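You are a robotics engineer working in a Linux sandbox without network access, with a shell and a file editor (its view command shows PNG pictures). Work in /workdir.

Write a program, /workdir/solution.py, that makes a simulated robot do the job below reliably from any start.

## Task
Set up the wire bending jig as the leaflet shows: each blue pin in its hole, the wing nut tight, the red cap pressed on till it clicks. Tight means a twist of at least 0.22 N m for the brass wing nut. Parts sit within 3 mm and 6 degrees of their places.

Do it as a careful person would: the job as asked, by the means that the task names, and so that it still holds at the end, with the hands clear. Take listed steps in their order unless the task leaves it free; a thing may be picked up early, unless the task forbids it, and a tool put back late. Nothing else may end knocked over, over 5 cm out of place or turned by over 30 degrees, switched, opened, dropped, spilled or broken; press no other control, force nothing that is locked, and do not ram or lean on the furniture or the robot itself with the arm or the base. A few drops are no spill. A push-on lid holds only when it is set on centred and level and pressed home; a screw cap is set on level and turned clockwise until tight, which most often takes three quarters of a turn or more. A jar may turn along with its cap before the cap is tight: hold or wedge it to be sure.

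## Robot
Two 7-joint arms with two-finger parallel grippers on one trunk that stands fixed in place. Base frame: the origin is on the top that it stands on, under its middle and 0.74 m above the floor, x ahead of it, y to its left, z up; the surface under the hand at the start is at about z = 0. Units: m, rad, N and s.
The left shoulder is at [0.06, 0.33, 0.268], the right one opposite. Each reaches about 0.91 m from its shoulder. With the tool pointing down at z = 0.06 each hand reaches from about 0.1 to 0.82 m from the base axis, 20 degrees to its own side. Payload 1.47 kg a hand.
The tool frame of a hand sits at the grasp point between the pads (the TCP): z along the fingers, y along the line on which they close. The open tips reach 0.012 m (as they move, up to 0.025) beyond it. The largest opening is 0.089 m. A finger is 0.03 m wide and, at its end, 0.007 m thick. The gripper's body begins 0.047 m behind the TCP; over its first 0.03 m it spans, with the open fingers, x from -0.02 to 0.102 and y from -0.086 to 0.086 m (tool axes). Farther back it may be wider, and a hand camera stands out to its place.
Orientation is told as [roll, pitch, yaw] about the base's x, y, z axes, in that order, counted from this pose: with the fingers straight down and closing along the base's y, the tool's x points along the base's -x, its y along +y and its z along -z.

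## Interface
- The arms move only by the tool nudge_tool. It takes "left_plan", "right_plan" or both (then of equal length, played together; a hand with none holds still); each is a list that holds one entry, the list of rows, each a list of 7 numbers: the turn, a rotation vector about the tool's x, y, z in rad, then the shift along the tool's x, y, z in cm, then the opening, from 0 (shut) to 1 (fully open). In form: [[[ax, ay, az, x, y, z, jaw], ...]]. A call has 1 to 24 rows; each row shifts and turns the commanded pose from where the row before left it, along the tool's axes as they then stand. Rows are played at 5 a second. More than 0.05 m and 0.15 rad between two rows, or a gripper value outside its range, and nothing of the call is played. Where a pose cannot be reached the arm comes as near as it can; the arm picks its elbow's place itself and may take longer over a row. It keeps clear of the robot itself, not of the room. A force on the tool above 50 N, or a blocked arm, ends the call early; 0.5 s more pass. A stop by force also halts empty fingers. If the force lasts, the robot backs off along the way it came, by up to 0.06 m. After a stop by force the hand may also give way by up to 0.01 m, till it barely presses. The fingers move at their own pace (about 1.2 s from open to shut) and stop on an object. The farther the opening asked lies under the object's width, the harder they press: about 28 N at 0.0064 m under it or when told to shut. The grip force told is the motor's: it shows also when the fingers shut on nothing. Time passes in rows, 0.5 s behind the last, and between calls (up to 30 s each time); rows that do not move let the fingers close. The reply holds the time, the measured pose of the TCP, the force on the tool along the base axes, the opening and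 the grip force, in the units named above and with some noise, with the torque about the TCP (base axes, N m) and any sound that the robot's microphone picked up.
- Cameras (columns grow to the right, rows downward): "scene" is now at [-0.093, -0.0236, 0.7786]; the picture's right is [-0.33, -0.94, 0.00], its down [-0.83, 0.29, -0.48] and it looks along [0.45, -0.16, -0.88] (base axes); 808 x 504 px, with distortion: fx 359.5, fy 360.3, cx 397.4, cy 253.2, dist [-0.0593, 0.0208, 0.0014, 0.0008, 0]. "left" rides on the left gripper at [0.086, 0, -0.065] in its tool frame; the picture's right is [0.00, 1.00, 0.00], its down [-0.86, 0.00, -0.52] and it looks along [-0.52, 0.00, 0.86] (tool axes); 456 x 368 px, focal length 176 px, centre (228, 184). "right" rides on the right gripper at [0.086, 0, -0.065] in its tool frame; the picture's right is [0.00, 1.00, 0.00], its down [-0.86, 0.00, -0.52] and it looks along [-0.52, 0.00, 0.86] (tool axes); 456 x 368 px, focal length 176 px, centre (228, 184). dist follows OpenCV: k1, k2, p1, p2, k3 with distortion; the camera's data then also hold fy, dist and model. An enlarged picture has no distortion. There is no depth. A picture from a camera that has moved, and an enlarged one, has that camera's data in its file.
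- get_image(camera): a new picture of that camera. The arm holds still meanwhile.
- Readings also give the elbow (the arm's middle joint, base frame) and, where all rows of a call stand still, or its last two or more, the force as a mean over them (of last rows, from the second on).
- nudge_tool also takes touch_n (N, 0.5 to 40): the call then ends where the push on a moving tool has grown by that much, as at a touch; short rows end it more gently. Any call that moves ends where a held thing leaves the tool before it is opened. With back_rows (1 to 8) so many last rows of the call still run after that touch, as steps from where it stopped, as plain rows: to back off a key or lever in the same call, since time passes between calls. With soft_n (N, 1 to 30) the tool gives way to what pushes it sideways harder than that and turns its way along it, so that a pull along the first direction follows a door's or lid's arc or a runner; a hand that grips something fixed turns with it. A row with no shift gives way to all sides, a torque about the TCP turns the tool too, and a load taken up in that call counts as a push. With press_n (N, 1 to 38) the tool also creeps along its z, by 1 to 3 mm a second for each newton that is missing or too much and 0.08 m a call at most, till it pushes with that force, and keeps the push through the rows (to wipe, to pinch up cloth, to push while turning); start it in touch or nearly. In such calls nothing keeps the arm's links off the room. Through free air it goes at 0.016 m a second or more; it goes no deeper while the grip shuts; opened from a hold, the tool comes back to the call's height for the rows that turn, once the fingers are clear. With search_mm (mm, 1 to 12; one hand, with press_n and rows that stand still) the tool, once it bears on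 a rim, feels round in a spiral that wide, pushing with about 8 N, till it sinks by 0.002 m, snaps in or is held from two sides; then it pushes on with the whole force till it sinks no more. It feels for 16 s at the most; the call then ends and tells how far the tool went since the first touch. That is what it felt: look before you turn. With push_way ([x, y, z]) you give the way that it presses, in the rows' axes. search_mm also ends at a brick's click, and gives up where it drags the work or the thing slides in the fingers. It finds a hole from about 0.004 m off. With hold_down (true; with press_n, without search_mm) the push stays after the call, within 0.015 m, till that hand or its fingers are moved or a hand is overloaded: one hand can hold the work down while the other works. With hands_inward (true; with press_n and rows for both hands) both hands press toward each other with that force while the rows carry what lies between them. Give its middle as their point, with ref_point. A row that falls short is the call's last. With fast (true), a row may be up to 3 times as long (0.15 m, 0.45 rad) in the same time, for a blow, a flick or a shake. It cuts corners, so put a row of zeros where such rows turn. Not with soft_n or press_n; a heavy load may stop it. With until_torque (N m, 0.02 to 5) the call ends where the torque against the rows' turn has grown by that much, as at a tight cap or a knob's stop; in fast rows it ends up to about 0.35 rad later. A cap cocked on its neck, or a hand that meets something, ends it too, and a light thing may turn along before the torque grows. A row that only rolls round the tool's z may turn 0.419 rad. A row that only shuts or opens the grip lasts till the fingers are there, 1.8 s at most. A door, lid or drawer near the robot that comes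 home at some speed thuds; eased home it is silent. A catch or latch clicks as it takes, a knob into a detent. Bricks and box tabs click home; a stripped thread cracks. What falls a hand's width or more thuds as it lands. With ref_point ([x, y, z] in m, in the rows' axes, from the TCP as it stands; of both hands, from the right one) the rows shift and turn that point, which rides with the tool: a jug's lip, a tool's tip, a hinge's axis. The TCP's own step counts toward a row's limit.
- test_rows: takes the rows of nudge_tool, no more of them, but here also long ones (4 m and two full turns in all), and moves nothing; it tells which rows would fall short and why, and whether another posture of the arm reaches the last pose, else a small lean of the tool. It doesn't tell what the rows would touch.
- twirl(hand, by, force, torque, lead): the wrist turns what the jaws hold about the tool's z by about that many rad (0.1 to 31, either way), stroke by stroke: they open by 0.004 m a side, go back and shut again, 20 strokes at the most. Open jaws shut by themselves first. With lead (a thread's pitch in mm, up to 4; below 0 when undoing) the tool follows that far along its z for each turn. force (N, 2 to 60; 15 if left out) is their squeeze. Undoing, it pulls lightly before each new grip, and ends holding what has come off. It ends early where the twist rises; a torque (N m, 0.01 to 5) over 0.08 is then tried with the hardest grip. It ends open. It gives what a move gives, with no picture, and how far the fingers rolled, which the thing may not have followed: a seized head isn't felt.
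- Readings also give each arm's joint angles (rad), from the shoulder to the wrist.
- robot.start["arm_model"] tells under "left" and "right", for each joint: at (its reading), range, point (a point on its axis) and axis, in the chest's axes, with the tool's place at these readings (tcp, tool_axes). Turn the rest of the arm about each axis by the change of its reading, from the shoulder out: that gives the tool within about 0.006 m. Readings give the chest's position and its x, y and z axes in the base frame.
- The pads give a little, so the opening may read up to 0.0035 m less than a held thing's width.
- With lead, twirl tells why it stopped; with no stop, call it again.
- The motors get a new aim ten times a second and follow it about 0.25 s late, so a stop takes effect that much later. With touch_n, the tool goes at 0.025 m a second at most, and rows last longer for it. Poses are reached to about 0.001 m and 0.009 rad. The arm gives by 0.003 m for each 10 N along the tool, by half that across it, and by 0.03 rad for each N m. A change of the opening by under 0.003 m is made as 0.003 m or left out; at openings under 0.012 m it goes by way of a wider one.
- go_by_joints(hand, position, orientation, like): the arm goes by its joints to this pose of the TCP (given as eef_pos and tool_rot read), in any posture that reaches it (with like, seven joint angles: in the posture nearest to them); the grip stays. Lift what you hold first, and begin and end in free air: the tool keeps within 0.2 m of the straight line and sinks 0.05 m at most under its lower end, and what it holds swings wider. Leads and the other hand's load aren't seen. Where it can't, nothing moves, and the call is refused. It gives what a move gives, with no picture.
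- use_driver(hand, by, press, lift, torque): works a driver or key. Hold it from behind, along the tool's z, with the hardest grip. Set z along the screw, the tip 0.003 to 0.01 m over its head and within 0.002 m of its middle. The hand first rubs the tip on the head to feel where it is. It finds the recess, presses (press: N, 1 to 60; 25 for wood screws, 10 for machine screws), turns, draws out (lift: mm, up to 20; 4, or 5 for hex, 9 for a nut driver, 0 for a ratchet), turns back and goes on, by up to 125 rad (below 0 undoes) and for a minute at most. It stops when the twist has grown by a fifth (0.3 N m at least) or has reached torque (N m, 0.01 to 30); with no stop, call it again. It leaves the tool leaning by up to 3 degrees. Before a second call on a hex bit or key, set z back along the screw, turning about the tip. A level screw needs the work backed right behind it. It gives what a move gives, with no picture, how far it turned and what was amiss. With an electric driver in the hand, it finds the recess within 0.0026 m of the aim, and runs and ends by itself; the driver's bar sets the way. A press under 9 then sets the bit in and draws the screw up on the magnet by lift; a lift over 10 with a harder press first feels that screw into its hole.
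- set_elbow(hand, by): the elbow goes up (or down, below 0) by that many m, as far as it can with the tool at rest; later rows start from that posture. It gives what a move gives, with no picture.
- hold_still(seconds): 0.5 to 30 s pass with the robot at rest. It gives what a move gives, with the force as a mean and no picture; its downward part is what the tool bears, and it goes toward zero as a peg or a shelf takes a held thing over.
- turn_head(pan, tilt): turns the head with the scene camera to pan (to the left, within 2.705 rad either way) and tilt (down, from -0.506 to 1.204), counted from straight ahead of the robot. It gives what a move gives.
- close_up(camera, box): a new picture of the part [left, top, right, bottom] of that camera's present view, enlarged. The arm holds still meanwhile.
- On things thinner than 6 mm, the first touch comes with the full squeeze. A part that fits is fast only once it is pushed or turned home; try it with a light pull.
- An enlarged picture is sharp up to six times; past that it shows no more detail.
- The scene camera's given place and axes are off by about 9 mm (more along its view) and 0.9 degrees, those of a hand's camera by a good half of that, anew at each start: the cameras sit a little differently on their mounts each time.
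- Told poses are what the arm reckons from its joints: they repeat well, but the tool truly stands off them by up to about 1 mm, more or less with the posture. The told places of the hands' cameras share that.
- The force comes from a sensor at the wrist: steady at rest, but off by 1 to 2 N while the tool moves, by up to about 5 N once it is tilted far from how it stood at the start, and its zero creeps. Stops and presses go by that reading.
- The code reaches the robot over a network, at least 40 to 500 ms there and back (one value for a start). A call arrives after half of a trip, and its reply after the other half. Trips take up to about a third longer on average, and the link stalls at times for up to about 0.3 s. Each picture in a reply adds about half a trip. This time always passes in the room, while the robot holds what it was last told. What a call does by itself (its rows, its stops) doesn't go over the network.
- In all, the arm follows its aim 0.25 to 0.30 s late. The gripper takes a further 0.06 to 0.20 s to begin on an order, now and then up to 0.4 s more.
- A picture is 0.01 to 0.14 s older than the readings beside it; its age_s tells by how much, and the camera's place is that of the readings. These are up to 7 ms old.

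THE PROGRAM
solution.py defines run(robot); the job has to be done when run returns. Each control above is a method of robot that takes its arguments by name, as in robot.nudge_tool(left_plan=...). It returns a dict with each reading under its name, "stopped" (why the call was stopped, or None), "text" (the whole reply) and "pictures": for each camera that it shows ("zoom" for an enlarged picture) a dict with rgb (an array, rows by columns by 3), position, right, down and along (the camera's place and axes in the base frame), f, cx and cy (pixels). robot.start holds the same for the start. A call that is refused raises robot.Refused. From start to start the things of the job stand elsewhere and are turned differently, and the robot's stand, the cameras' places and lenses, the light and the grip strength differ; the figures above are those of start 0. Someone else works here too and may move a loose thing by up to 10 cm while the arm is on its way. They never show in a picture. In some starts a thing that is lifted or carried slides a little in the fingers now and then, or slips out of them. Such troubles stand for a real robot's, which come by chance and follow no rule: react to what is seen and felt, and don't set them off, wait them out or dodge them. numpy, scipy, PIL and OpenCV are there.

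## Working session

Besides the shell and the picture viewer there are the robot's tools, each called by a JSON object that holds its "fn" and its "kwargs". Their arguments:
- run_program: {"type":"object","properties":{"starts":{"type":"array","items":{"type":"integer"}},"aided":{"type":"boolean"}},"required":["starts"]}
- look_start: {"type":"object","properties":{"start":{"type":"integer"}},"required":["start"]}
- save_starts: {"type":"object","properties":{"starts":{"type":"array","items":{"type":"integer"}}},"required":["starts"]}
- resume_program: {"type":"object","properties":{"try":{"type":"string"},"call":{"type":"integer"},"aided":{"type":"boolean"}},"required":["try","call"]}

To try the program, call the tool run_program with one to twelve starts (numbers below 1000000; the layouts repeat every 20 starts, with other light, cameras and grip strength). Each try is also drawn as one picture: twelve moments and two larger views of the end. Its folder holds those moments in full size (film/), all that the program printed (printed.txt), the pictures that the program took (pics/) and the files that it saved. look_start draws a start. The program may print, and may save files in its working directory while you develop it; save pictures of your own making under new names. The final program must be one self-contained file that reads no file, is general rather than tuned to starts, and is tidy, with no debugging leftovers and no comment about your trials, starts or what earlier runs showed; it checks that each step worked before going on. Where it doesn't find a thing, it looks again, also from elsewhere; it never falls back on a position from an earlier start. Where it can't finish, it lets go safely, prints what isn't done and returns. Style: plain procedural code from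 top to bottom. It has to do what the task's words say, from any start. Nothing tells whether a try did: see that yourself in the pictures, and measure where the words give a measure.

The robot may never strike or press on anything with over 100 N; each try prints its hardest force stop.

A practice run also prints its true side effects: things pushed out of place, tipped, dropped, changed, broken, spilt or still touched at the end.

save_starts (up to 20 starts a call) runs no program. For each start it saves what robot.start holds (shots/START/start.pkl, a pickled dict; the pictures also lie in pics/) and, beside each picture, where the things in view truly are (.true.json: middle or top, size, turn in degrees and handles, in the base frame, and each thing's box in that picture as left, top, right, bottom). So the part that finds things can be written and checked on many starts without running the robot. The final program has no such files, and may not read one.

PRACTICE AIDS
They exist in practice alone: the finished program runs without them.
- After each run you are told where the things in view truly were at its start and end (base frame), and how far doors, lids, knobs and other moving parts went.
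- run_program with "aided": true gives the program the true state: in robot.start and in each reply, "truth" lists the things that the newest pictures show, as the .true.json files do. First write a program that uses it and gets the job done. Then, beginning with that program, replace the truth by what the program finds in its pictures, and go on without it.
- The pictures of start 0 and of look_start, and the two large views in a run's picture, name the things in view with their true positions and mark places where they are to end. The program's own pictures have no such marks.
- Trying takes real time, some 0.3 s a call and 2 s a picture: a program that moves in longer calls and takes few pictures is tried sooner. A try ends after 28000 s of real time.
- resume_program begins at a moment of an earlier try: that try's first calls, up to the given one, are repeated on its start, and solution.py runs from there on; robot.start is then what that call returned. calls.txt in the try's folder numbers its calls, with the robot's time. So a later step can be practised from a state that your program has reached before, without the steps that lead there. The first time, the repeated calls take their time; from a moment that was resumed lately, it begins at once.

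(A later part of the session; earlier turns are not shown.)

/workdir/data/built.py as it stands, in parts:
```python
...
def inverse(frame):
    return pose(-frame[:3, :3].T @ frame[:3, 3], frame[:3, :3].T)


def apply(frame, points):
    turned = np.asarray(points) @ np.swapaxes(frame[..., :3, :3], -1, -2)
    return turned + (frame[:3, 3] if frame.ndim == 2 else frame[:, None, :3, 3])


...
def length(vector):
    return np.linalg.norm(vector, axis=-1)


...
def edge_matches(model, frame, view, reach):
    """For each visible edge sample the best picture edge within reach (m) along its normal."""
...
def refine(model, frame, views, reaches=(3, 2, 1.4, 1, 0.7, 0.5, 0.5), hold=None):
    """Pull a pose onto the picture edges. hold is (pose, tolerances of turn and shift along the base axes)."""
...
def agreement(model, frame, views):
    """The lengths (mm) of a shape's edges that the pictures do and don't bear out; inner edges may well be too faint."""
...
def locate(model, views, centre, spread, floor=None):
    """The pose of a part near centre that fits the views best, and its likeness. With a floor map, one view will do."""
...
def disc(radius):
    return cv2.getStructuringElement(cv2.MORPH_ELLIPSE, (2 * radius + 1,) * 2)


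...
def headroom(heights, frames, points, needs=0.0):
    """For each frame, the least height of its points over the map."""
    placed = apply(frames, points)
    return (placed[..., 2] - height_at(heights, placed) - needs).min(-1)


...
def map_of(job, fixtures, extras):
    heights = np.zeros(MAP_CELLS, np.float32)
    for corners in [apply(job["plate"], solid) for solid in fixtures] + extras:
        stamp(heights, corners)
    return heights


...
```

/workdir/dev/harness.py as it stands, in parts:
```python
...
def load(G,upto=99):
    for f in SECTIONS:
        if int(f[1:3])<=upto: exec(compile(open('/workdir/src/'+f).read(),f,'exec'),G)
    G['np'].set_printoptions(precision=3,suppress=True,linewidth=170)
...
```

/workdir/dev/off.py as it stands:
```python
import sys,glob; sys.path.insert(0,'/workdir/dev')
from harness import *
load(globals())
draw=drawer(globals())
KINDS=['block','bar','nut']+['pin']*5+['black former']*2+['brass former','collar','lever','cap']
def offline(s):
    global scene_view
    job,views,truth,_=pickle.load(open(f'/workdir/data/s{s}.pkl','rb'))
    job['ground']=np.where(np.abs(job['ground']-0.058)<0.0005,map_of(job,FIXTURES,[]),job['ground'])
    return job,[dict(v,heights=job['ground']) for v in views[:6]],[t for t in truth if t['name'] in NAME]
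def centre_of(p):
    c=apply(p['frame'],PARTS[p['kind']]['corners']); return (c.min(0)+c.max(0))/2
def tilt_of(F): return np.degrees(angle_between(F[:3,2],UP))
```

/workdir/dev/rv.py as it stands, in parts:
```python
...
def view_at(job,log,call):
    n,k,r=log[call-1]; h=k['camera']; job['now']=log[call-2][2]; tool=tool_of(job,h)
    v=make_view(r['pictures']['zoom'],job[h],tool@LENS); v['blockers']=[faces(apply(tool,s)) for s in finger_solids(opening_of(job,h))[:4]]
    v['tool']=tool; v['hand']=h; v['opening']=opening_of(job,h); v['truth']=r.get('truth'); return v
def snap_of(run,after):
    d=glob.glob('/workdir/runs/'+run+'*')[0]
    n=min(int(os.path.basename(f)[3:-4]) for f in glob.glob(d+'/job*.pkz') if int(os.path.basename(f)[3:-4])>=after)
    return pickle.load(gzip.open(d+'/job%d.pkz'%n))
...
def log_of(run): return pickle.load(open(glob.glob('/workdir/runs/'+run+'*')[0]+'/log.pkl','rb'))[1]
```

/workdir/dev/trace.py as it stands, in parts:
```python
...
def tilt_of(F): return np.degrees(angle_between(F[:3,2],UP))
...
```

View /workdir/pics/m.png

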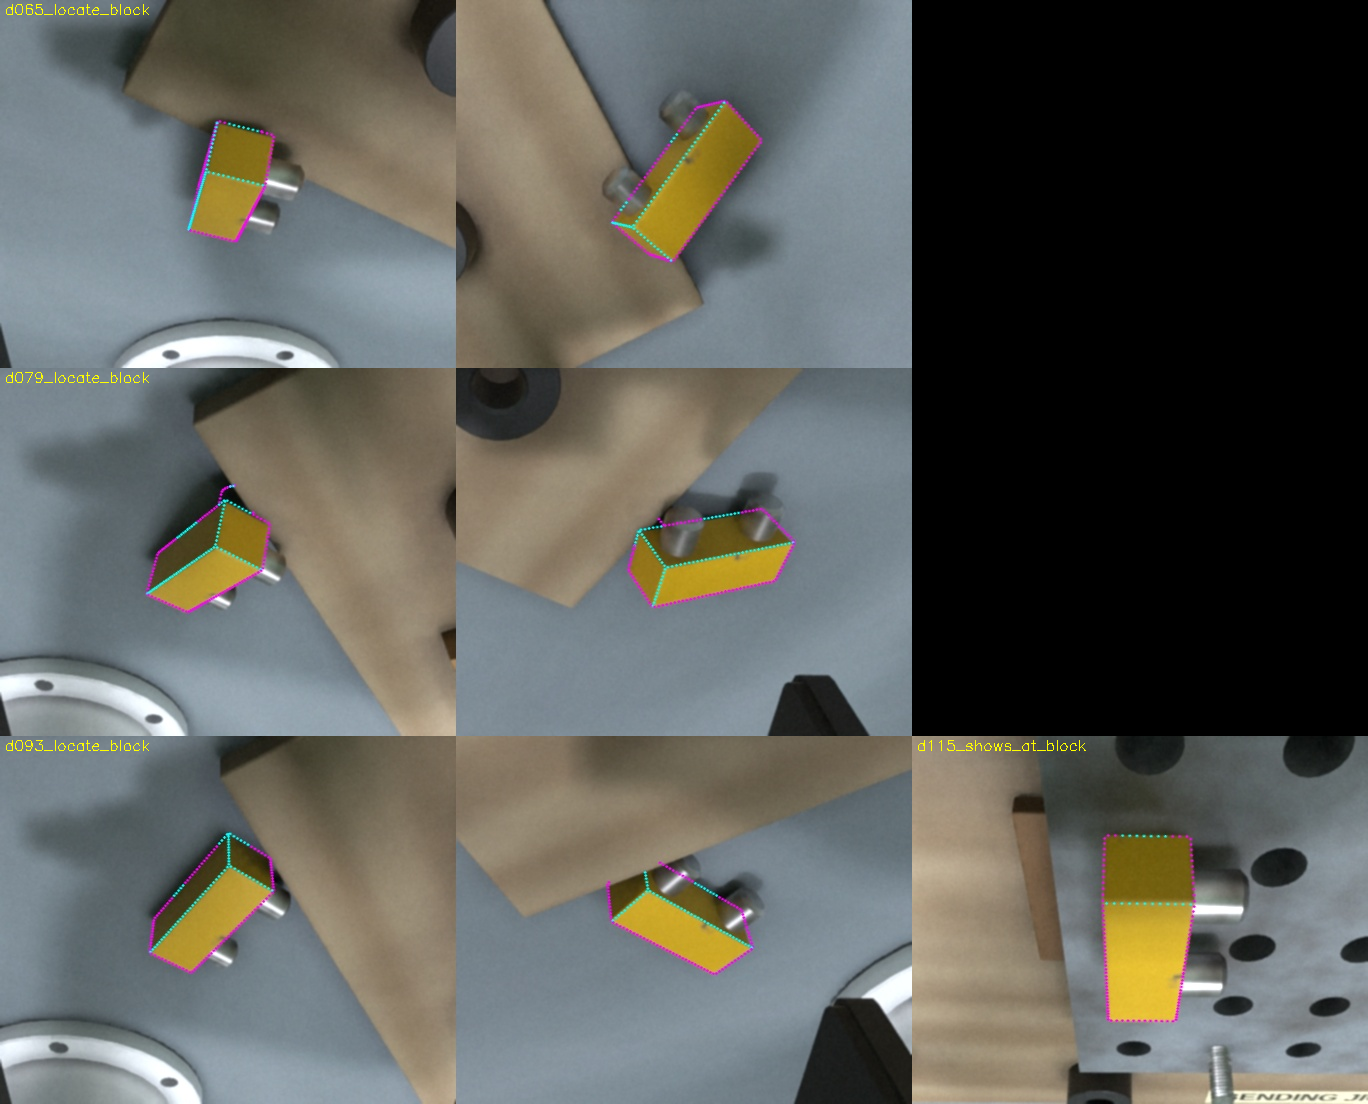

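```bash
cd /workdir; cat dev/rv.py; cat dev/harness.py | head -80; ls runs | sed 's/_start.*//' | uniq -c; df -h /workdir | tail -1
```

```text
exec(open('/workdir/dev/off.py').read())
import gzip
def open_run(run):
    d=glob.glob('/workdir/runs/'+run+'*')[0]
    s,log=pickle.load(open(d+'/log.pkl','rb')); job=pickle.load(gzip.open(sorted(glob.glob(d+'/job*.pkz'),key=os.path.getmtime)[0])); return job,log
def view_at(job,log,call):
    n,k,r=log[call-1]; h=k['camera']; job['now']=log[call-2][2]; tool=tool_of(job,h)
    v=make_view(r['pictures']['zoom'],job[h],tool@LENS); v['blockers']=[faces(apply(tool,s)) for s in finger_solids(opening_of(job,h))[:4]]
    v['tool']=tool; v['hand']=h; v['opening']=opening_of(job,h); v['truth']=r.get('truth'); return v
def snap_of(run,after):
    d=glob.glob('/workdir/runs/'+run+'*')[0]
    n=min(int(os.path.basename(f)[3:-4]) for f in glob.glob(d+'/job*.pkz') if int(os.path.basename(f)[3:-4])>=after)
    return pickle.load(gzip.open(d+'/job%d.pkz'%n))
def show(mv): return 'FAIL' if not mv else '%s w%.0f c%.1f(%.0f,%.0f) r%s'%(mv['hand'][0],mv['grip']['width']/MM,mv['cost'],180-tilt_of(mv['source']@mv['tool']),180-tilt_of(mv.get('target',mv['source'])@mv['tool']),mv.get('rest'))
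def log_of(run): return pickle.load(open(glob.glob('/workdir/runs/'+run+'*')[0]+'/log.pkl','rb'))[1]
import pickle,time,sys,os
SECTIONS=sorted(f for f in os.listdir('/workdir/src') if f.startswith('s') and f.endswith('.py'))
def load(G,upto=99):
    for f in SECTIONS:
        if int(f[1:3])<=upto: exec(compile(open('/workdir/src/'+f).read(),f,'exec'),G)
    G['np'].set_printoptions(precision=3,suppress=True,linewidth=170)
class Proxy:
    def __init__(s,robot): s._r=robot; s.start=robot.start; s.Refused=robot.Refused; s.log=[]
    def __getattr__(s,name):
        def f(**k):
            try: r=getattr(s._r,name)(**k)
            except s.Refused as e:
                s.log.append((name,k,str(e))); say('REFUSED',name,str(e)[:300]); raise
            s.log.append((name,k,r))
            if r.get('stopped'): say('  stop #%d'%len(s.log),name,r['stopped'].split(';')[0][8:130])
            return r
        return f
    def save(s): pickle.dump((s.start,s.log),open('log.pkl','wb'))
_out=[None]
def say(*a):
    if _out[0] is None: _out[0]=open('out.txt','w')
    print(*a,file=_out[0],flush=True)
NAME={'blue forming pin':'pin','large black former':'black former','small brass former':'brass former','white pivot collar':'collar','red pivot cap':'cap','yellow stop block':'block','green clamp bar':'bar','brass wing nut':'nut','bending lever':'lever'}
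def drawer(G):
    np,cv2=G['np'],G['cv2']
    def draw(model,frame,view,scale=2,img=None,colour=(255,0,255)):
        if img is None: img=cv2.resize(np.clip((view['colours']-10)*(130/view['colours'].mean()),0,255).astype(np.uint8),None,fx=scale,fy=scale,interpolation=cv2.INTER_CUBIC)
        if frame is None: return img
        i,o=G['visible_edges'](model,G['apply'](G['inverse'](frame),view['camera'][:3,3]))
        P=G['apply'](frame,model['at'][i]); k=G['unblocked'](view,P)
        for p,oo in zip(G['project'](view,P)[k],o[k]):
            cv2.circle(img,tuple(int(v) for v in np.clip((p+.5)*scale-.5,-999,9999)*16),12,colour if oo else (0,255,255),-1,cv2.LINE_AA,4)
        return img
    return draw
      1 002
      1 003
      6 004
      1 005
      1 006
      1 007
      2 008
      1 009
      1 010
      1 011
      1 012
      1 013
      1 014
     10 015
     10 016
      1 017
      1 018
      1 019
      1 020
      1 021
      2 022
      2 023
     10 024
      3 025
     12 026
      2 027
      2 028
      2 029
     12 030
/dev/vda        252G   13G   69G  16% /
```

```bash
cd /workdir; cat dev/off.py; cat > dev/t50.py <<'EOF'
exec(open('/workdir/dev/rv.py').read())
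import re
out=[]
for d in sorted(glob.glob('/workdir/runs/02[4-9]_*')+glob.glob('/workdir/runs/030_*')):
    if not os.path.exists(d+'/out.txt') or not glob.glob(d+'/job*.pkz'): continue
    hits=re.findall(r'#(\d+) +inspect (block|bar) at \[([^\]]*)\] tilt (\d+) truth \[([^\]]*)\] t(\d+)',open(d+'/out.txt').read())
    if not hits: continue
    run=os.path.basename(d); log=log_of(run)
    try: job=snap_of(run,0)
    except Exception as e: continue
    for n,kind,at,tilt,off,tt in hits:
        n=int(n); cs=[c for c in range(n,0,-1) if log[c-1][0]=='close_up'][:2]
        views=[view_at(job,log,c) for c in cs]
        for v in views: v['heights']=None
        at=np.array(at.split(),float)
        out.append(dict(run=run,n=n,kind=kind,at=at,tilt=int(tilt),off=np.array(off.split(),float),tt=int(tt),views=views,plate=job['plate']))
        print(run,n,kind,at,tilt,off,tt)
pickle.dump(out,open('/workdir/data/pegs.pkl','wb'))
EOF
python dev/t50.py | awk '{printf "%s | ", $0} NR%2==0{print ""}' | cut -c1-200
```

```text
import sys,glob; sys.path.insert(0,'/workdir/dev')
from harness import *
load(globals())
draw=drawer(globals())
KINDS=['block','bar','nut']+['pin']*5+['black former']*2+['brass former','collar','lever','cap']
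def offline(s):
    global scene_view
    job,views,truth,_=pickle.load(open(f'/workdir/data/s{s}.pkl','rb'))
    job['ground']=np.where(np.abs(job['ground']-0.058)<0.0005,map_of(job,FIXTURES,[]),job['ground'])
    return job,[dict(v,heights=job['ground']) for v in views[:6]],[t for t in truth if t['name'] in NAME]
def centre_of(p):
    c=apply(p['frame'],PARTS[p['kind']]['corners']); return (c.min(0)+c.max(0))/2
def tilt_of(F): return np.degrees(angle_between(F[:3,2],UP))
024_start40 70 block [0.197 0.134 0.021] 0  0.  -0.1  0.5 0 | 024_start40 98 bar [ 0.206 -0.333  0.019] 8  1.3 -0.5 -0.5 10 | 
024_start41 72 block [0.27  0.307 0.035] 0 -0.  -0.   0.3 0 | 024_start41 100 bar [ 0.172 -0.283  0.023] 90  4.4 -1.2  0.7 90 | 
024_start41 113 bar [ 0.172 -0.283  0.024] 90  4.4 -1.5  0.  90 | 024_start41 125 bar [ 0.172 -0.283  0.024] 89  4.2 -1.5  0.3 90 | 
024_start41 133 bar [ 0.172 -0.283  0.024] 90  4.1 -1.5  0.  90 | 024_start41 152 bar [ 0.172 -0.283  0.024] 90  4.5 -1.6  0.3 90 | 
024_start41 176 bar [ 0.315 -0.254  0.024] 90  2.8 -1.7  0.4 90 | 024_start42 72 block [0.12  0.231 0.02 ] 0 -0.4  0.2  0.7 0 | 
024_start42 101 bar [ 0.177 -0.219  0.024] 89 3.6 1.7 0.  90 | 024_start42 126 bar [ 0.178 -0.237  0.024] 90 4.  1.5 0.2 90 | 
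024_start42 155 bar [0.315 0.28  0.024] 91 3.1 1.4 0.4 90 | 024_start42 179 bar [0.314 0.279 0.024] 91 3.3 0.9 0.3 90 | 
024_start42 213 bar [ 0.314 -0.159  0.027] 15 -0.5 -0.8 -5.  15 | 024_start43 66 block [0.202 0.414 0.018] 23  2.  -5.3  5.3 97 | 
024_start43 114 block [0.382 0.246 0.023] 90  0.8 -0.7  0.3 90 | 024_start43 149 bar [ 0.198 -0.226  0.019] 6  0.3 -0.6 -0.2 6 | 
024_start44 67 block [0.226 0.289 0.035] 0  0.3 -0.2  0.1 0 | 024_start44 96 bar [ 0.257 -0.29   0.027] 15  1.4  0.5 -4.4 15 | 
024_start45 66 block [ 0.24  -0.011  0.035] 0 -0.3 -0.7  0.4 0 | 024_start45 94 bar [ 0.301 -0.329  0.024] 90 -4.2  1.5  0.5 90 | 
024_start45 118 bar [ 0.4   -0.322  0.024] 90 -1.1  9.6 -0.  90 | 024_start45 142 bar [ 0.365 -0.264  0.024] 90 -0.7 -0.   0.2 90 | 
024_start46 68 block [0.216 0.121 0.034] 0  0.2 -0.2  0.6 0 | 024_start46 85 block [0.216 0.121 0.035] 0 -0.1  0.   0.4 0 | 
024_start46 115 bar [ 0.166 -0.317  0.012] 15  1.4 -1.4 -4.4 15 | 024_start46 149 bar [ 0.165 -0.316  0.013] 15  0.6 -1.6 -5.1 15 | 
024_start46 176 bar [ 0.166 -0.317  0.013] 14  1.3 -1.1 -4.9 15 | 024_start46 199 bar [ 0.166 -0.317  0.013] 15  0.9 -1.  -5.5 15 | 
024_start46 212 bar [ 0.166 -0.317  0.013] 14  1.1 -1.1 -4.8 15 | 024_start46 230 bar [ 0.167 -0.316  0.013] 14  0.6 -0.8 -4.8 15 | 
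024_start46 245 bar [ 0.168 -0.316  0.014] 15  0.4 -0.6 -5.8 15 | 024_start46 256 bar [ 0.167 -0.316  0.013] 13  0.7 -0.8 -4.2 15 | 
024_start46 263 bar [ 0.167 -0.316  0.013] 14  0.6 -0.8 -4.3 15 | 024_start46 270 bar [ 0.168 -0.316  0.013] 15  0.1 -1.2 -4.7 15 | 
024_start46 289 bar [ 0.167 -0.316  0.012] 14  0.8 -0.7 -3.6 15 | 024_start46 306 bar [ 0.167 -0.316  0.013] 14  0.7 -0.7 -5.1 15 | 
024_start46 334 bar [ 0.367 -0.21   0.027] 15  0.4 -0.4 -5.3 15 | 024_start47 66 block [0.239 0.35  0.036] 4  1.  -0.6  0.1 3 | 
024_start47 94 bar [ 0.204 -0.189  0.018] 9  0.5 -1.3 -0.2 9 | 024_start48 67 block [0.185 0.368 0.009] 90  0.3 -1.1  0.  90 | 
024_start48 102 block [0.15  0.409 0.009] 89  0.7 -0.7  0.1 90 | 024_start48 283 block [0.149 0.408 0.009] 87  1.2 -0.5 -0.3 90 | 
024_start48 377 block [0.149 0.409 0.009] 88  1.2 -0.7 -0.3 90 | 024_start48 401 block [0.363 0.225 0.023] 89  1.6 -1.1  0.2 90 | 
024_start48 435 bar [ 0.181 -0.286  0.013] 15  1.9  0.5 -4.8 15 | 024_start48 463 bar [ 0.384 -0.15   0.027] 15  0.7  0.6 -4.9 15 | 
024_start49 70 block [0.173 0.189 0.021] 0  0.1 -0.3  0.5 0 | 024_start49 98 bar [ 0.209 -0.277  0.02 ] 36  2.3 -0.9 -3.8 36 | 
026_start50 68 block [0.352 0.2   0.035] 0 0.1 0.  0.1 0 | 026_start50 97 bar [ 0.174 -0.222  0.013] 15 -0.4 -0.5 -4.9 15 | 
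026_start51 67 block [0.182 0.241 0.021] 0  1.5 -0.3  0.  0 | 026_start51 95 bar [ 0.237 -0.275  0.027] 15  0.4  0.8 -4.9 15 | 
026_start52 66 block [0.31  0.247 0.035] 0 -0.5 -0.4  0.1 0 | 026_start52 94 bar [ 0.247 -0.312  0.027] 15 -2.1  0.7 -4.9 15 | 
026_start53 65 block [0.354 0.392 0.035] 0 -0.1 -0.5  0.1 0 | 026_start53 93 bar [ 0.227 -0.245  0.027] 15  0.2 -0.8 -4.9 15 | 
026_start54 71 block [0.273 0.344 0.035] 0  0.6 -0.2  0.1 0 | 026_start54 99 bar [ 0.119 -0.129  0.013] 15  1.1  0.2 -5.  15 | 
026_start55 66 block [0.268 0.099 0.036] 5 -0.2  0.6 -0.2 5 | 026_start55 97 bar [ 0.156 -0.344  0.013] 14  0.7 -0.5 -4.9 15 | 
026_start56 66 block [0.306 0.351 0.035] 0  0.7 -0.6  0.1 0 | 026_start56 94 bar [ 0.274 -0.332  0.027] 15  1.7 -1.2 -5.  15 | 
026_start57 68 block [0.298 0.238 0.035] 0  0.7 -0.4  0.1 0 | 026_start57 97 bar [ 0.187 -0.275  0.013] 15  1.1 -0.1 -4.3 15 | 
026_start58 70 block [0.328 0.345 0.035] 0  0.2 -0.1  0.1 0 | 026_start58 98 bar [ 0.16  -0.279  0.013] 15  1.   0.4 -5.1 15 | 
026_start59 69 block [0.22  0.05  0.035] 0  0.2 -0.2  0.1 0 | 026_start59 98 bar [ 0.295 -0.272  0.027] 165 -0.9  0.7 -9.  15 | 
026_start59 128 bar [ 0.361 -0.223  0.024] 90 -4.5 -2.6  0.1 90 | 026_start59 165 bar [ 0.388 -0.185  0.024] 91 -3.9 -2.3  0.1 90 | 
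026_start61 73 block [0.27  0.307 0.035] 0  0.5 -0.1  0.1 0 | 026_start61 101 bar [ 0.173 -0.282  0.024] 90  3.1 -2.   0.2 90 | 
026_start61 125 bar [ 0.155 -0.285  0.021] 91 -5.6  0.3 -1.7 90 | 026_start61 161 bar [ 0.126 -0.225  0.01 ] 90 -3. -5.  0. 90 | 
026_start61 189 bar [ 0.321 -0.256  0.024] 90 -0.7 -1.8  0.1 90 | 026_start65 65 block [ 0.24  -0.012  0.035] 0 -0.2 -0.1  0.1 0 | 
026_start65 93 bar [ 0.301 -0.329  0.024] 90 -4.   1.8  0.  90 | 030_start62 78 block [0.119 0.232 0.021] 0  0.6 -0.5  0.  0 | 
030_start62 114 bar [ 0.176 -0.218  0.024] 90  5.1  0.7 -0.1 90 | 030_start62 144 bar [ 0.314 -0.16   0.024] 90 3.6 1.1 0.1 90 | 
030_start63 65 block [0.202 0.415 0.018] 22  1.9 -6.   5.4 97 | 030_start63 79 block [0.192 0.414 0.016] 19  2.7 -5.5  5.1 90 | 
030_start63 93 block [0.186 0.416 0.008] 0  2.7 -6.   6.6 90 | 030_start63 121 bar [ 0.197 -0.227  0.019] 6 0.6 0.3 0.  6 | 
030_start64 73 block [0.225 0.289 0.035] 0  0.5 -0.2  0.1 0 | 030_start64 107 bar [ 0.257 -0.291  0.027] 15  1.1  0.5 -4.9 15 | 
030_start64 116 bar [ 0.257 -0.29   0.027] 15  0.9  0.4 -4.9 15 | 030_start66 67 block [0.216 0.121 0.035] 0 0.2 0.1 0.1 0 | 
030_start66 95 bar [ 0.166 -0.317  0.013] 15  0.6 -1.4 -5.1 15 | 030_start67 69 block [0.24  0.349 0.036] 4 -0.1 -0.5 -0.2 3 | 
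030_start67 101 bar [ 0.204 -0.19   0.019] 9  1.  -0.2 -0.7 9 | 030_start68 65 block [0.185 0.367 0.009] 91  1.1 -0.4 -0.2 90 | 
030_start68 89 block [0.359 0.223 0.023] 91  1.9 -1.6 -0.  90 | 030_start68 124 bar [ 0.182 -0.285  0.013] 15  1.2  0.3 -5.  15 | 
030_start69 73 block [0.173 0.189 0.021] 0  0.4 -0.   0.  0 | 030_start69 105 bar [ 0.208 -0.277  0.021] 36  3.2 -0.6 -4.6 36 | 
030_start73 67 block [0.354 0.392 0.035] 0  0.4 -0.2  0.1 0 | 030_start73 98 bar [ 0.226 -0.245  0.027] 15  0.9 -0.8 -4.9 15 | 
030_start74 70 block [0.274 0.345 0.035] 0  0.3 -0.7  0.1 0 | 030_start74 98 bar [ 0.119 -0.129  0.013] 15  0.9  0.3 -5.2 15 | 
030_start75 68 block [0.268 0.1   0.036] 6 -0.2  0.5 -0.2 5 | 030_start75 92 block [0.321 0.07  0.023] 89  1.5 -0.8 -0.  90 | 
030_start75 123 bar [ 0.157 -0.344  0.013] 15 -0.2 -0.7 -4.9 15 | 030_start77 68 block [0.299 0.238 0.035] 0 -0.2 -0.2  0.1 0 | 
030_start77 96 bar [ 0.187 -0.276  0.013] 15  1.3  0.6 -4.3 15 | 030_start81 73 block [0.27  0.307 0.035] 0 0.2 0.2 0.1 0 | 
030_start81 101 bar [ 0.171 -0.283  0.024] 90  4.9 -1.6  0.2 90 | 030_start81 131 bar [ 0.319 -0.257  0.024] 91 -1.6 -2.7 -0.  90 | 
```

```bash
cd /workdir; cat > dev/t51.py <<'EOF'
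exec(open('/workdir/dev/rv.py').read())
D=pickle.load(open('/workdir/data/pegs.pkl','rb'))
half=int(sys.argv[1]) if len(sys.argv)>1 else None
res=[]
for i,d in enumerate(D):
    if half is not None and i%2!=half: continue
    model=PARTS[d['kind']]; views=d['views']
    job=dict(plate=d['plate']); floor=cv2.erode(map_of(job,FIXTURES[:2],[]),disc(2)); ground=map_of(job,FIXTURES,[])
    views=[dict(v,heights=ground) for v in views]
    f,fit=locate(model,views,d['at'],0.016)
    fs=[refine(model,f@t,views,(3,2,1.4,1,.7,.5)) for t in [np.eye(4)]+list(model['twins'])]
    res.append((i,fs))
pickle.dump(res,open('/workdir/data/pegs%s.pkl'%half,'wb'))
EOF
cat dev/both.sh; (python dev/t51.py 0 & python dev/t51.py 1; wait) 2>&1 | tail
```

```text
export OMP_NUM_THREADS=1
(python $1 20 21 22 23 24 25 26 27 28 29 > /tmp/a.txt 2>&1 &  python $1 30 31 32 33 34 35 36 37 38 39 >/tmp/b.txt 2>&1; wait); cat /tmp/a.txt /tmp/b.txt | sed 's/np.float64//g'
```

```bash
cd /workdir; cat > dev/t52.py <<'EOF'
exec(open('/workdir/dev/rv.py').read())
D=pickle.load(open('/workdir/data/pegs.pkl','rb'))
R=sorted(pickle.load(open('/workdir/data/pegs0.pkl','rb'))+pickle.load(open('/workdir/data/pegs1.pkl','rb')),key=lambda r:r[0])
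def peg_lengths(model,frame,views):
    out=np.zeros(4)
    for view in views:
        blur = max(0.35 * MM, 1.3 * length(frame[:3, 3] - view["camera"][:3, 3]) / view["f"])
        m=edge_matches(model,frame,view,1.5*blur)
        if m is None: continue
        loc=apply(inverse(frame),m['points']); peg=loc[:,2]<model['solids'][0][:,2].min()-0.3*MM
        near=m['clarity']*np.exp(-(m['offset']/m['scale']/blur)**2); o=m['outline']
        out[:2]+=np.array([near*peg,(1-near)*peg])@m['weight']
        out[2:]+=np.array([near*~peg,(1-near)*~peg])@m['weight']
    return out
for i,fs in R:
    d=D[i]; model=PARTS[d['kind']]
    job=dict(plate=d['plate']); floor=np.minimum(cv2.erode(map_of(job,FIXTURES[:2],[]),disc(2)),BOARD_TOP); ground=map_of(job,FIXTURES,[])
    views=[dict(v,heights=ground) for v in d['views']]
    ts=[t for t in d['views'][0]['truth'] if NAME.get(t['name'])==d['kind']]
    if not ts: ts=[t for t in d['views'][1]['truth'] if NAME.get(t['name'])==d['kind']]
    c=np.array(ts[0]['centre'])
    row=[]
    for f in fs:
        mid=apply(f,(model['corners'].min(0)+model['corners'].max(0))/2)
        p=peg_lengths(model,f,views)
        row.append('%s%3.0f d%2.0f m%4.0f p%3.0f/%3.0f h%3.0f'%('*' if abs(tilt_of(f)-d['tt'])<8 else ' ',tilt_of(f),length(mid-c)/MM,agreement(model,f,views)@[1,-1],p[0],p[1],min(0,headroom(floor,f,model['corners'])/MM)))
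    if d['kind']==sys.argv[1]: print(d['run'][2:3]+d['run'][-2:],'%3d'%d['n'],' |'.join(row))
EOF
python dev/t52.py block
```

```text
440  70 *  1 d 1 m 284 p  6/ 15 h -1 |  91 d 8 m 178 p 10/146 h  0 | 179 d12 m 176 p 21/263 h  0 |  89 d 8 m 122 p 21/223 h  0
441  72 *  1 d 0 m 244 p 12/ 28 h -0 |  90 d 8 m 119 p  7/152 h  0 | 179 d12 m  99 p 18/266 h  0 |  91 d 8 m 183 p 29/174 h  0
442  72 *  1 d 1 m 258 p  7/ 14 h -1 |  89 d 8 m 100 p  6/216 h  0 | 179 d11 m 182 p 18/252 h  0 |  91 d 8 m 146 p  6/170 h  0
443  66   23 d 8 m 188 p  0/  0 h-12 |* 97 d 1 m 176 p 86/ 59 h  0 | 157 d 8 m  71 p 17/228 h  0 |  83 d12 m 109 p 46/190 h -0
443 114 * 90 d 1 m 224 p 95/ 77 h -0 | 179 d 8 m  65 p 23/264 h -0 |* 90 d12 m 102 p 23/171 h -0 |   0 d 8 m 207 p  0/  0 h-12
444  67 *  1 d 0 m 236 p 26/ 26 h  0 |  90 d 8 m 106 p 27/228 h  0 | 179 d12 m 109 p 21/253 h  0 |  91 d 9 m 144 p  4/109 h  0
445  66 *  0 d 1 m 269 p 16/ 12 h -0 |  90 d 8 m 189 p 50/165 h  0 | 180 d12 m 145 p 23/259 h  0 |  90 d 9 m 138 p 10/155 h  0
446  68 *  1 d 1 m 246 p 17/ 14 h -1 |  90 d 8 m 137 p 32/195 h  0 | 180 d12 m 107 p 13/269 h  0 |  90 d 8 m 123 p 23/137 h  0
446  85 *  1 d 0 m 149 p 23/ 34 h -0 |  90 d 8 m  73 p 18/172 h  0 | 179 d12 m   7 p 15/267 h  0 |  92 d 9 m  79 p 26/146 h  0
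447  66 *  4 d 1 m 282 p 17/ 10 h -0 |  92 d 9 m 155 p 20/158 h  0 | 176 d12 m 164 p 21/259 h  0 |  88 d 8 m 174 p 37/182 h  0
448  67 * 90 d 0 m 232 p118/110 h -0 |   0 d 8 m 202 p  0/  0 h-12 |* 90 d12 m  63 p  0/163 h  0 | 180 d 8 m  69 p  5/268 h  0
448 102 * 89 d 1 m 263 p113/ 91 h -0 | 179 d 9 m 171 p  0/260 h -0 |* 91 d12 m  91 p  2/210 h  0 |   1 d 9 m 248 p  0/  0 h-12
448 283 * 87 d 1 m 267 p108/ 92 h -0 |   3 d 9 m 252 p  0/  0 h-12 |* 92 d13 m 103 p  6/205 h -0 | 174 d10 m 160 p  8/255 h -1
448 377 * 88 d 1 m 274 p109/ 91 h -0 |   2 d 9 m 261 p  0/  0 h-12 |* 92 d13 m 130 p  5/207 h  0 | 174 d10 m 175 p  8/256 h -1
448 401 * 89 d 0 m 207 p101/ 75 h -0 | 179 d 8 m  48 p 14/265 h -0 |* 90 d12 m  79 p 11/167 h -0 |   1 d 8 m 197 p  0/  0 h-12
449  70 *  0 d 1 m 232 p 11/ 29 h -1 |  90 d 8 m 133 p  6/188 h  0 | 180 d12 m 126 p 18/269 h  0 |  91 d 8 m 134 p  6/178 h  0
650  68 *  1 d 0 m 270 p  9/ 21 h -0 |  90 d 8 m 143 p  8/154 h  0 | 179 d12 m 146 p 25/257 h  0 |  91 d 8 m 192 p 38/175 h  0
651  67 *  1 d 1 m 183 p  5/ 15 h -1 |  90 d 8 m  24 p  9/219 h  0 | 180 d12 m  95 p 12/255 h  0 |  90 d 9 m  76 p  5/164 h  0
652  66 *  0 d 1 m 155 p  6/ 18 h -0 |  90 d 8 m  70 p 13/142 h  0 | 180 d12 m  55 p 22/261 h  0 |  90 d 9 m  16 p  8/235 h  0
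653  65 *  1 d 1 m 226 p  9/ 10 h -1 |  90 d 8 m 113 p 23/160 h  0 | 180 d12 m 121 p 15/260 h  0 |  90 d 9 m 104 p 20/206 h  0
654  71 *  0 d 1 m 253 p  9/ 15 h -0 |  90 d 8 m 146 p 11/149 h  0 | 180 d12 m 142 p 17/263 h  0 |  90 d 9 m 116 p 31/211 h  0
655  66 *  5 d 1 m 249 p  6/ 13 h -1 |  86 d 8 m 114 p  4/171 h  0 | 175 d12 m 121 p 16/263 h  0 |  95 d 8 m 141 p 23/181 h  0
656  66 *  0 d 1 m 240 p 22/ 10 h -1 |  90 d 9 m 101 p  4/160 h  0 | 179 d12 m 123 p 20/263 h  0 |  91 d 8 m 128 p 38/181 h  0
657  68 *  1 d 1 m 248 p 12/ 27 h -0 |  90 d 8 m 138 p  7/168 h  0 | 179 d12 m 117 p 17/267 h  0 |  91 d 9 m 166 p 25/177 h  0
658  70 *  1 d 1 m 218 p 17/ 21 h -0 |  90 d 8 m 131 p 15/135 h  0 | 179 d12 m 115 p 24/258 h  0 |  90 d 8 m 152 p 45/193 h  0
659  69 *  1 d 1 m 276 p 23/ 11 h -1 |  90 d 8 m 171 p 45/175 h  0 | 180 d11 m 143 p 17/266 h  0 |  91 d 8 m 176 p 35/141 h  0
661  73 *  1 d 1 m 236 p  9/ 32 h -0 |  90 d 9 m 126 p  9/150 h  0 | 179 d12 m 105 p 21/265 h  0 |  91 d 8 m 183 p 31/174 h  0
665  65 *  1 d 1 m 277 p  9/  6 h -1 |  91 d 8 m 155 p 22/170 h  0 | 179 d11 m 159 p 13/264 h  0 |  89 d 8 m 103 p  6/216 h  0
062  78 *  1 d 0 m 150 p  9/ 41 h -0 |  91 d 9 m  53 p  7/183 h  0 | 179 d12 m  28 p 22/278 h  0 |  90 d 9 m  19 p  9/204 h  0
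063  65   22 d 9 m 141 p  0/  1 h-12 |* 97 d 0 m 136 p 95/124 h  0 | 158 d 9 m  -4 p 15/247 h  0 |  84 d12 m  46 p 11/161 h  0
063  79   19 d 9 m 157 p  5/ 13 h-10 |* 90 d 0 m 143 p 82/118 h -0 | 161 d 9 m  -8 p 18/244 h -0 |* 90 d12 m  40 p 23/142 h -0
063  93    0 d 9 m 176 p  0/  0 h-13 |* 90 d 1 m 162 p 80/ 94 h -1 | 180 d 9 m  14 p  8/267 h -0 |* 90 d13 m  44 p 19/167 h -1
064  73 *  1 d 1 m 257 p 13/ 11 h -1 |  90 d 8 m 120 p 20/209 h  0 | 179 d12 m 149 p 15/266 h  0 |  91 d 9 m 144 p 12/161 h  0
066  67 *  0 d 0 m 195 p  5/ 30 h -0 |  90 d 9 m 108 p 11/144 h  0 | 179 d12 m 107 p 17/263 h  0 |  90 d 8 m 126 p 43/192 h  0
067  69 *  4 d 1 m 188 p  6/ 21 h  0 |  92 d 9 m  80 p 24/141 h  0 | 176 d13 m  81 p 14/263 h  0 |  88 d 9 m 107 p 36/187 h  0
068  65 * 90 d 1 m 198 p122/ 93 h -1 |   1 d10 m 156 p  0/  0 h-13 |* 91 d13 m  34 p  5/150 h -1 | 179 d 9 m  34 p 12/255 h -1
068  89 * 91 d 1 m 263 p106/ 97 h -0 | 180 d 9 m 104 p 25/251 h -0 |* 89 d13 m 116 p 15/144 h -0 |   1 d 9 m 246 p  0/  0 h-12
069  73 *  0 d 1 m 171 p 10/ 33 h -1 |  91 d 8 m  79 p 11/182 h  0 | 179 d12 m  68 p 15/271 h  0 |  90 d 8 m  68 p  5/176 h  0
073  67 *  1 d 1 m 208 p  5/ 12 h -0 |  90 d 8 m  94 p 21/161 h  0 | 180 d12 m 105 p 14/266 h  0 |  90 d 9 m  96 p 26/200 h  0
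074  70 *  0 d 1 m 278 p  8/ 12 h -0 |  90 d 8 m 162 p 22/163 h  0 | 180 d12 m 177 p 15/263 h  0 |  90 d 9 m 139 p 39/200 h  0
075  68 *  6 d 1 m 242 p  8/ 21 h -1 |  85 d 8 m 129 p 14/158 h  0 | 175 d11 m 113 p 18/260 h  0 |  95 d 8 m 178 p 33/165 h  0
075  92 * 89 d 1 m 254 p 98/ 68 h -0 | 179 d 8 m  77 p 30/254 h -0 |* 91 d12 m 122 p 26/170 h -1 |   1 d 9 m 225 p  0/  0 h-13
077  68 *  1 d 0 m 199 p 10/ 33 h -0 |  90 d 9 m 107 p  8/173 h  0 | 179 d12 m  92 p 16/271 h  0 |  91 d 9 m 131 p 25/170 h  0
081  73 *  1 d 1 m 222 p 13/ 31 h -1 |  90 d 8 m 114 p 13/145 h  0 | 179 d11 m  89 p 19/265 h  0 |  91 d 8 m 156 p 28/175 h  0
```

```bash
cd /workdir; python dev/t52.py bar | awk 'NR%2==0 || $3!~/^\*/'
```

```text
441 100 * 90 d 1 m 246 p 45/ 58 h -1 |* 90 d10 m 181 p  4/ 72 h -1 |* 90 d10 m 169 p 10/ 71 h -1 |* 90 d 1 m 152 p 10/ 98 h -1
441 125 * 89 d 1 m 290 p 47/ 55 h -0 |* 91 d10 m 224 p  3/ 73 h -0 |* 91 d10 m 214 p 10/ 73 h -0 |* 89 d 1 m 201 p 11/ 96 h -0
441 152 * 90 d 1 m 298 p 60/ 42 h -0 |* 90 d10 m 224 p  6/ 70 h -0 |* 90 d10 m 210 p  7/ 74 h -0 |* 90 d 1 m 216 p 23/ 83 h -0
442 101 * 89 d 1 m 286 p 52/ 52 h  0 |* 91 d10 m 230 p 13/ 62 h  0 |* 91 d10 m 222 p 15/ 61 h  0 |* 89 d 1 m 191 p 12/ 91 h  0
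442 155 * 91 d 1 m 313 p 40/ 45 h -0 |* 89 d10 m 256 p  5/ 67 h -0 |* 89 d10 m 235 p  8/ 67 h -0 |* 91 d 1 m 240 p 10/ 81 h -0
442 213 * 15 d 1 m 324 p  2/  8 h  0 | 165 d10 m 296 p 16/119 h  0 | 165 d10 m 259 p 23/108 h  0 |* 15 d 1 m 295 p  0/  0 h -8
444  96 * 15 d 0 m 350 p  2/  8 h -0 | 165 d10 m 300 p 10/127 h -0 | 165 d10 m 274 p 22/114 h -0 |* 15 d 0 m 313 p  0/  0 h -9
445 118 * 90 d 0 m 217 p 35/ 41 h -0 |* 90 d10 m 177 p 17/ 87 h -0 |* 90 d10 m 188 p 25/ 81 h  0 |* 90 d 0 m 168 p  7/ 72 h -0
446 115 * 15 d 1 m 302 p  3/ 13 h -1 | 165 d10 m 274 p 12/120 h -0 | 165 d10 m 237 p 16/108 h -0 |* 15 d 1 m 273 p  0/  0 h -9
446 176 * 14 d 1 m 231 p  4/  8 h -0 | 166 d10 m 185 p  5/126 h  0 | 166 d10 m 169 p 21/107 h  0 |* 14 d 1 m 196 p  0/  0 h -8
446 212 * 14 d 1 m 251 p  0/  0 h -0 | 166 d10 m 213 p  1/131 h  0 | 166 d10 m 193 p 17/113 h  0 |* 14 d 1 m 210 p  0/  0 h -8
446 245 * 15 d 1 m 206 p  4/ 14 h  0 | 165 d11 m 173 p  9/120 h  0 | 165 d11 m 138 p 17/108 h  0 |* 15 d 1 m 177 p  0/  0 h -8
446 263 * 14 d 0 m 263 p  0/  0 h -1 | 166 d10 m 225 p  1/131 h  0 | 166 d10 m 202 p 18/111 h  0 |* 14 d 0 m 217 p  0/  0 h -8
446 289 * 13 d 1 m 197 p  0/  0 h -1 | 166 d 9 m 161 p  2/130 h -0 | 166 d 9 m 145 p 17/114 h -0 |* 13 d 1 m 151 p  0/  0 h -9
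446 334 * 15 d 1 m 266 p 18/ 17 h  0 | 165 d10 m 211 p  7/120 h  0 | 165 d10 m 181 p 15/105 h  0 |* 15 d 1 m 235 p  0/  0 h -8
448 435 * 15 d 1 m 305 p 21/ 17 h -0 | 165 d10 m 252 p  6/120 h -0 | 165 d10 m 217 p 12/104 h -0 |* 15 d 1 m 278 p  0/  0 h -9
449  98 * 36 d 0 m 213 p 27/ 33 h -1 | 144 d 9 m 152 p  6/115 h -1 | 144 d 9 m 144 p 11/ 98 h -1 |* 36 d 1 m 176 p  0/ 15 h -6
651  95 * 15 d 0 m 334 p 18/  4 h  0 | 165 d10 m 305 p 20/108 h  0 | 165 d10 m 250 p 18/104 h  0 |* 15 d 0 m 297 p  0/  0 h -8
653  93 * 15 d 0 m 315 p  3/ 12 h -0 | 165 d10 m 292 p  8/125 h  0 | 165 d10 m 242 p 16/115 h  0 |* 15 d 0 m 294 p  0/  0 h -8
655  97 * 14 d 1 m 356 p 12/ 11 h -1 | 166 d 9 m 295 p  7/126 h -1 | 166 d 9 m 265 p 16/114 h -0 |* 14 d 1 m 316 p  0/  0 h -9
657  97 * 15 d 0 m 311 p 12/ 10 h  0 | 165 d10 m 265 p  6/118 h  0 | 165 d10 m 213 p 13/105 h  0 |* 15 d 0 m 271 p  0/  2 h -7
659  98  164 d10 m 156 p 22/102 h -1 |* 16 d 1 m 144 p  9/ 12 h -1 |* 17 d 1 m 137 p  0/  0 h -9 | 162 d 9 m 139 p 27/ 91 h -2
659 165 * 91 d 1 m 291 p 39/ 50 h  0 |* 90 d 9 m 230 p  5/ 77 h  0 |* 90 d 9 m 221 p  7/ 73 h  0 |* 91 d 1 m 226 p  9/ 76 h  0
661 125 * 90 d 1 m 278 p 37/ 31 h  0 |* 90 d10 m 201 p  3/ 98 h  0 |* 90 d10 m 202 p 16/ 92 h  0 |* 90 d 1 m 209 p 10/ 73 h  0
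661 189 * 90 d 1 m 353 p 38/ 30 h  0 |* 90 d 9 m 286 p  8/ 82 h  0 |* 90 d 9 m 267 p 15/ 80 h  0 |* 90 d 1 m 262 p 10/ 63 h  0
062 114 * 90 d 1 m 305 p 60/ 44 h -0 |* 90 d11 m 247 p 13/ 70 h -0 |* 90 d11 m 235 p 17/ 63 h -0 |* 90 d 1 m 208 p 12/ 91 h -0
063 121 *  6 d 1 m 337 p  4/  8 h -0 | 174 d 9 m 315 p 24/104 h  0 | 173 d 9 m 276 p 26/107 h  0 |*  6 d 1 m 305 p  1/  2 h-10
064 116 * 15 d 0 m 304 p 16/  6 h  0 | 165 d10 m 258 p  4/123 h  0 | 165 d10 m 216 p 11/111 h  0 |* 15 d 0 m 261 p  0/  0 h -8
067 101 *  9 d 1 m 333 p  0/  0 h -1 | 171 d 9 m 307 p 33/ 94 h  0 | 171 d 9 m 286 p 26/102 h  0 |*  9 d 1 m 303 p  0/  0 h-10
069 105 * 36 d 1 m 220 p 37/ 29 h -1 | 144 d10 m 161 p 10/112 h -1 | 144 d10 m 148 p 13/ 98 h -1 |* 36 d 1 m 180 p  5/ 22 h -6
074  98 * 15 d 0 m 223 p  9/ 12 h -0 | 165 d10 m 206 p 12/111 h -0 | 164 d10 m 158 p 19/101 h -1 |* 15 d 0 m 192 p  0/  0 h -8
077  96 * 15 d 1 m 314 p 16/ 14 h -0 | 165 d 9 m 272 p 14/114 h -0 | 166 d 9 m 246 p 18/109 h  0 |* 15 d 1 m 286 p  0/  0 h -8
081 131 * 91 d 1 m 267 p 40/ 31 h -0 |* 89 d10 m 205 p 16/ 94 h -1 |* 89 d10 m 204 p 17/ 91 h -1 |* 91 d 1 m 219 p  9/ 57 h -1
```

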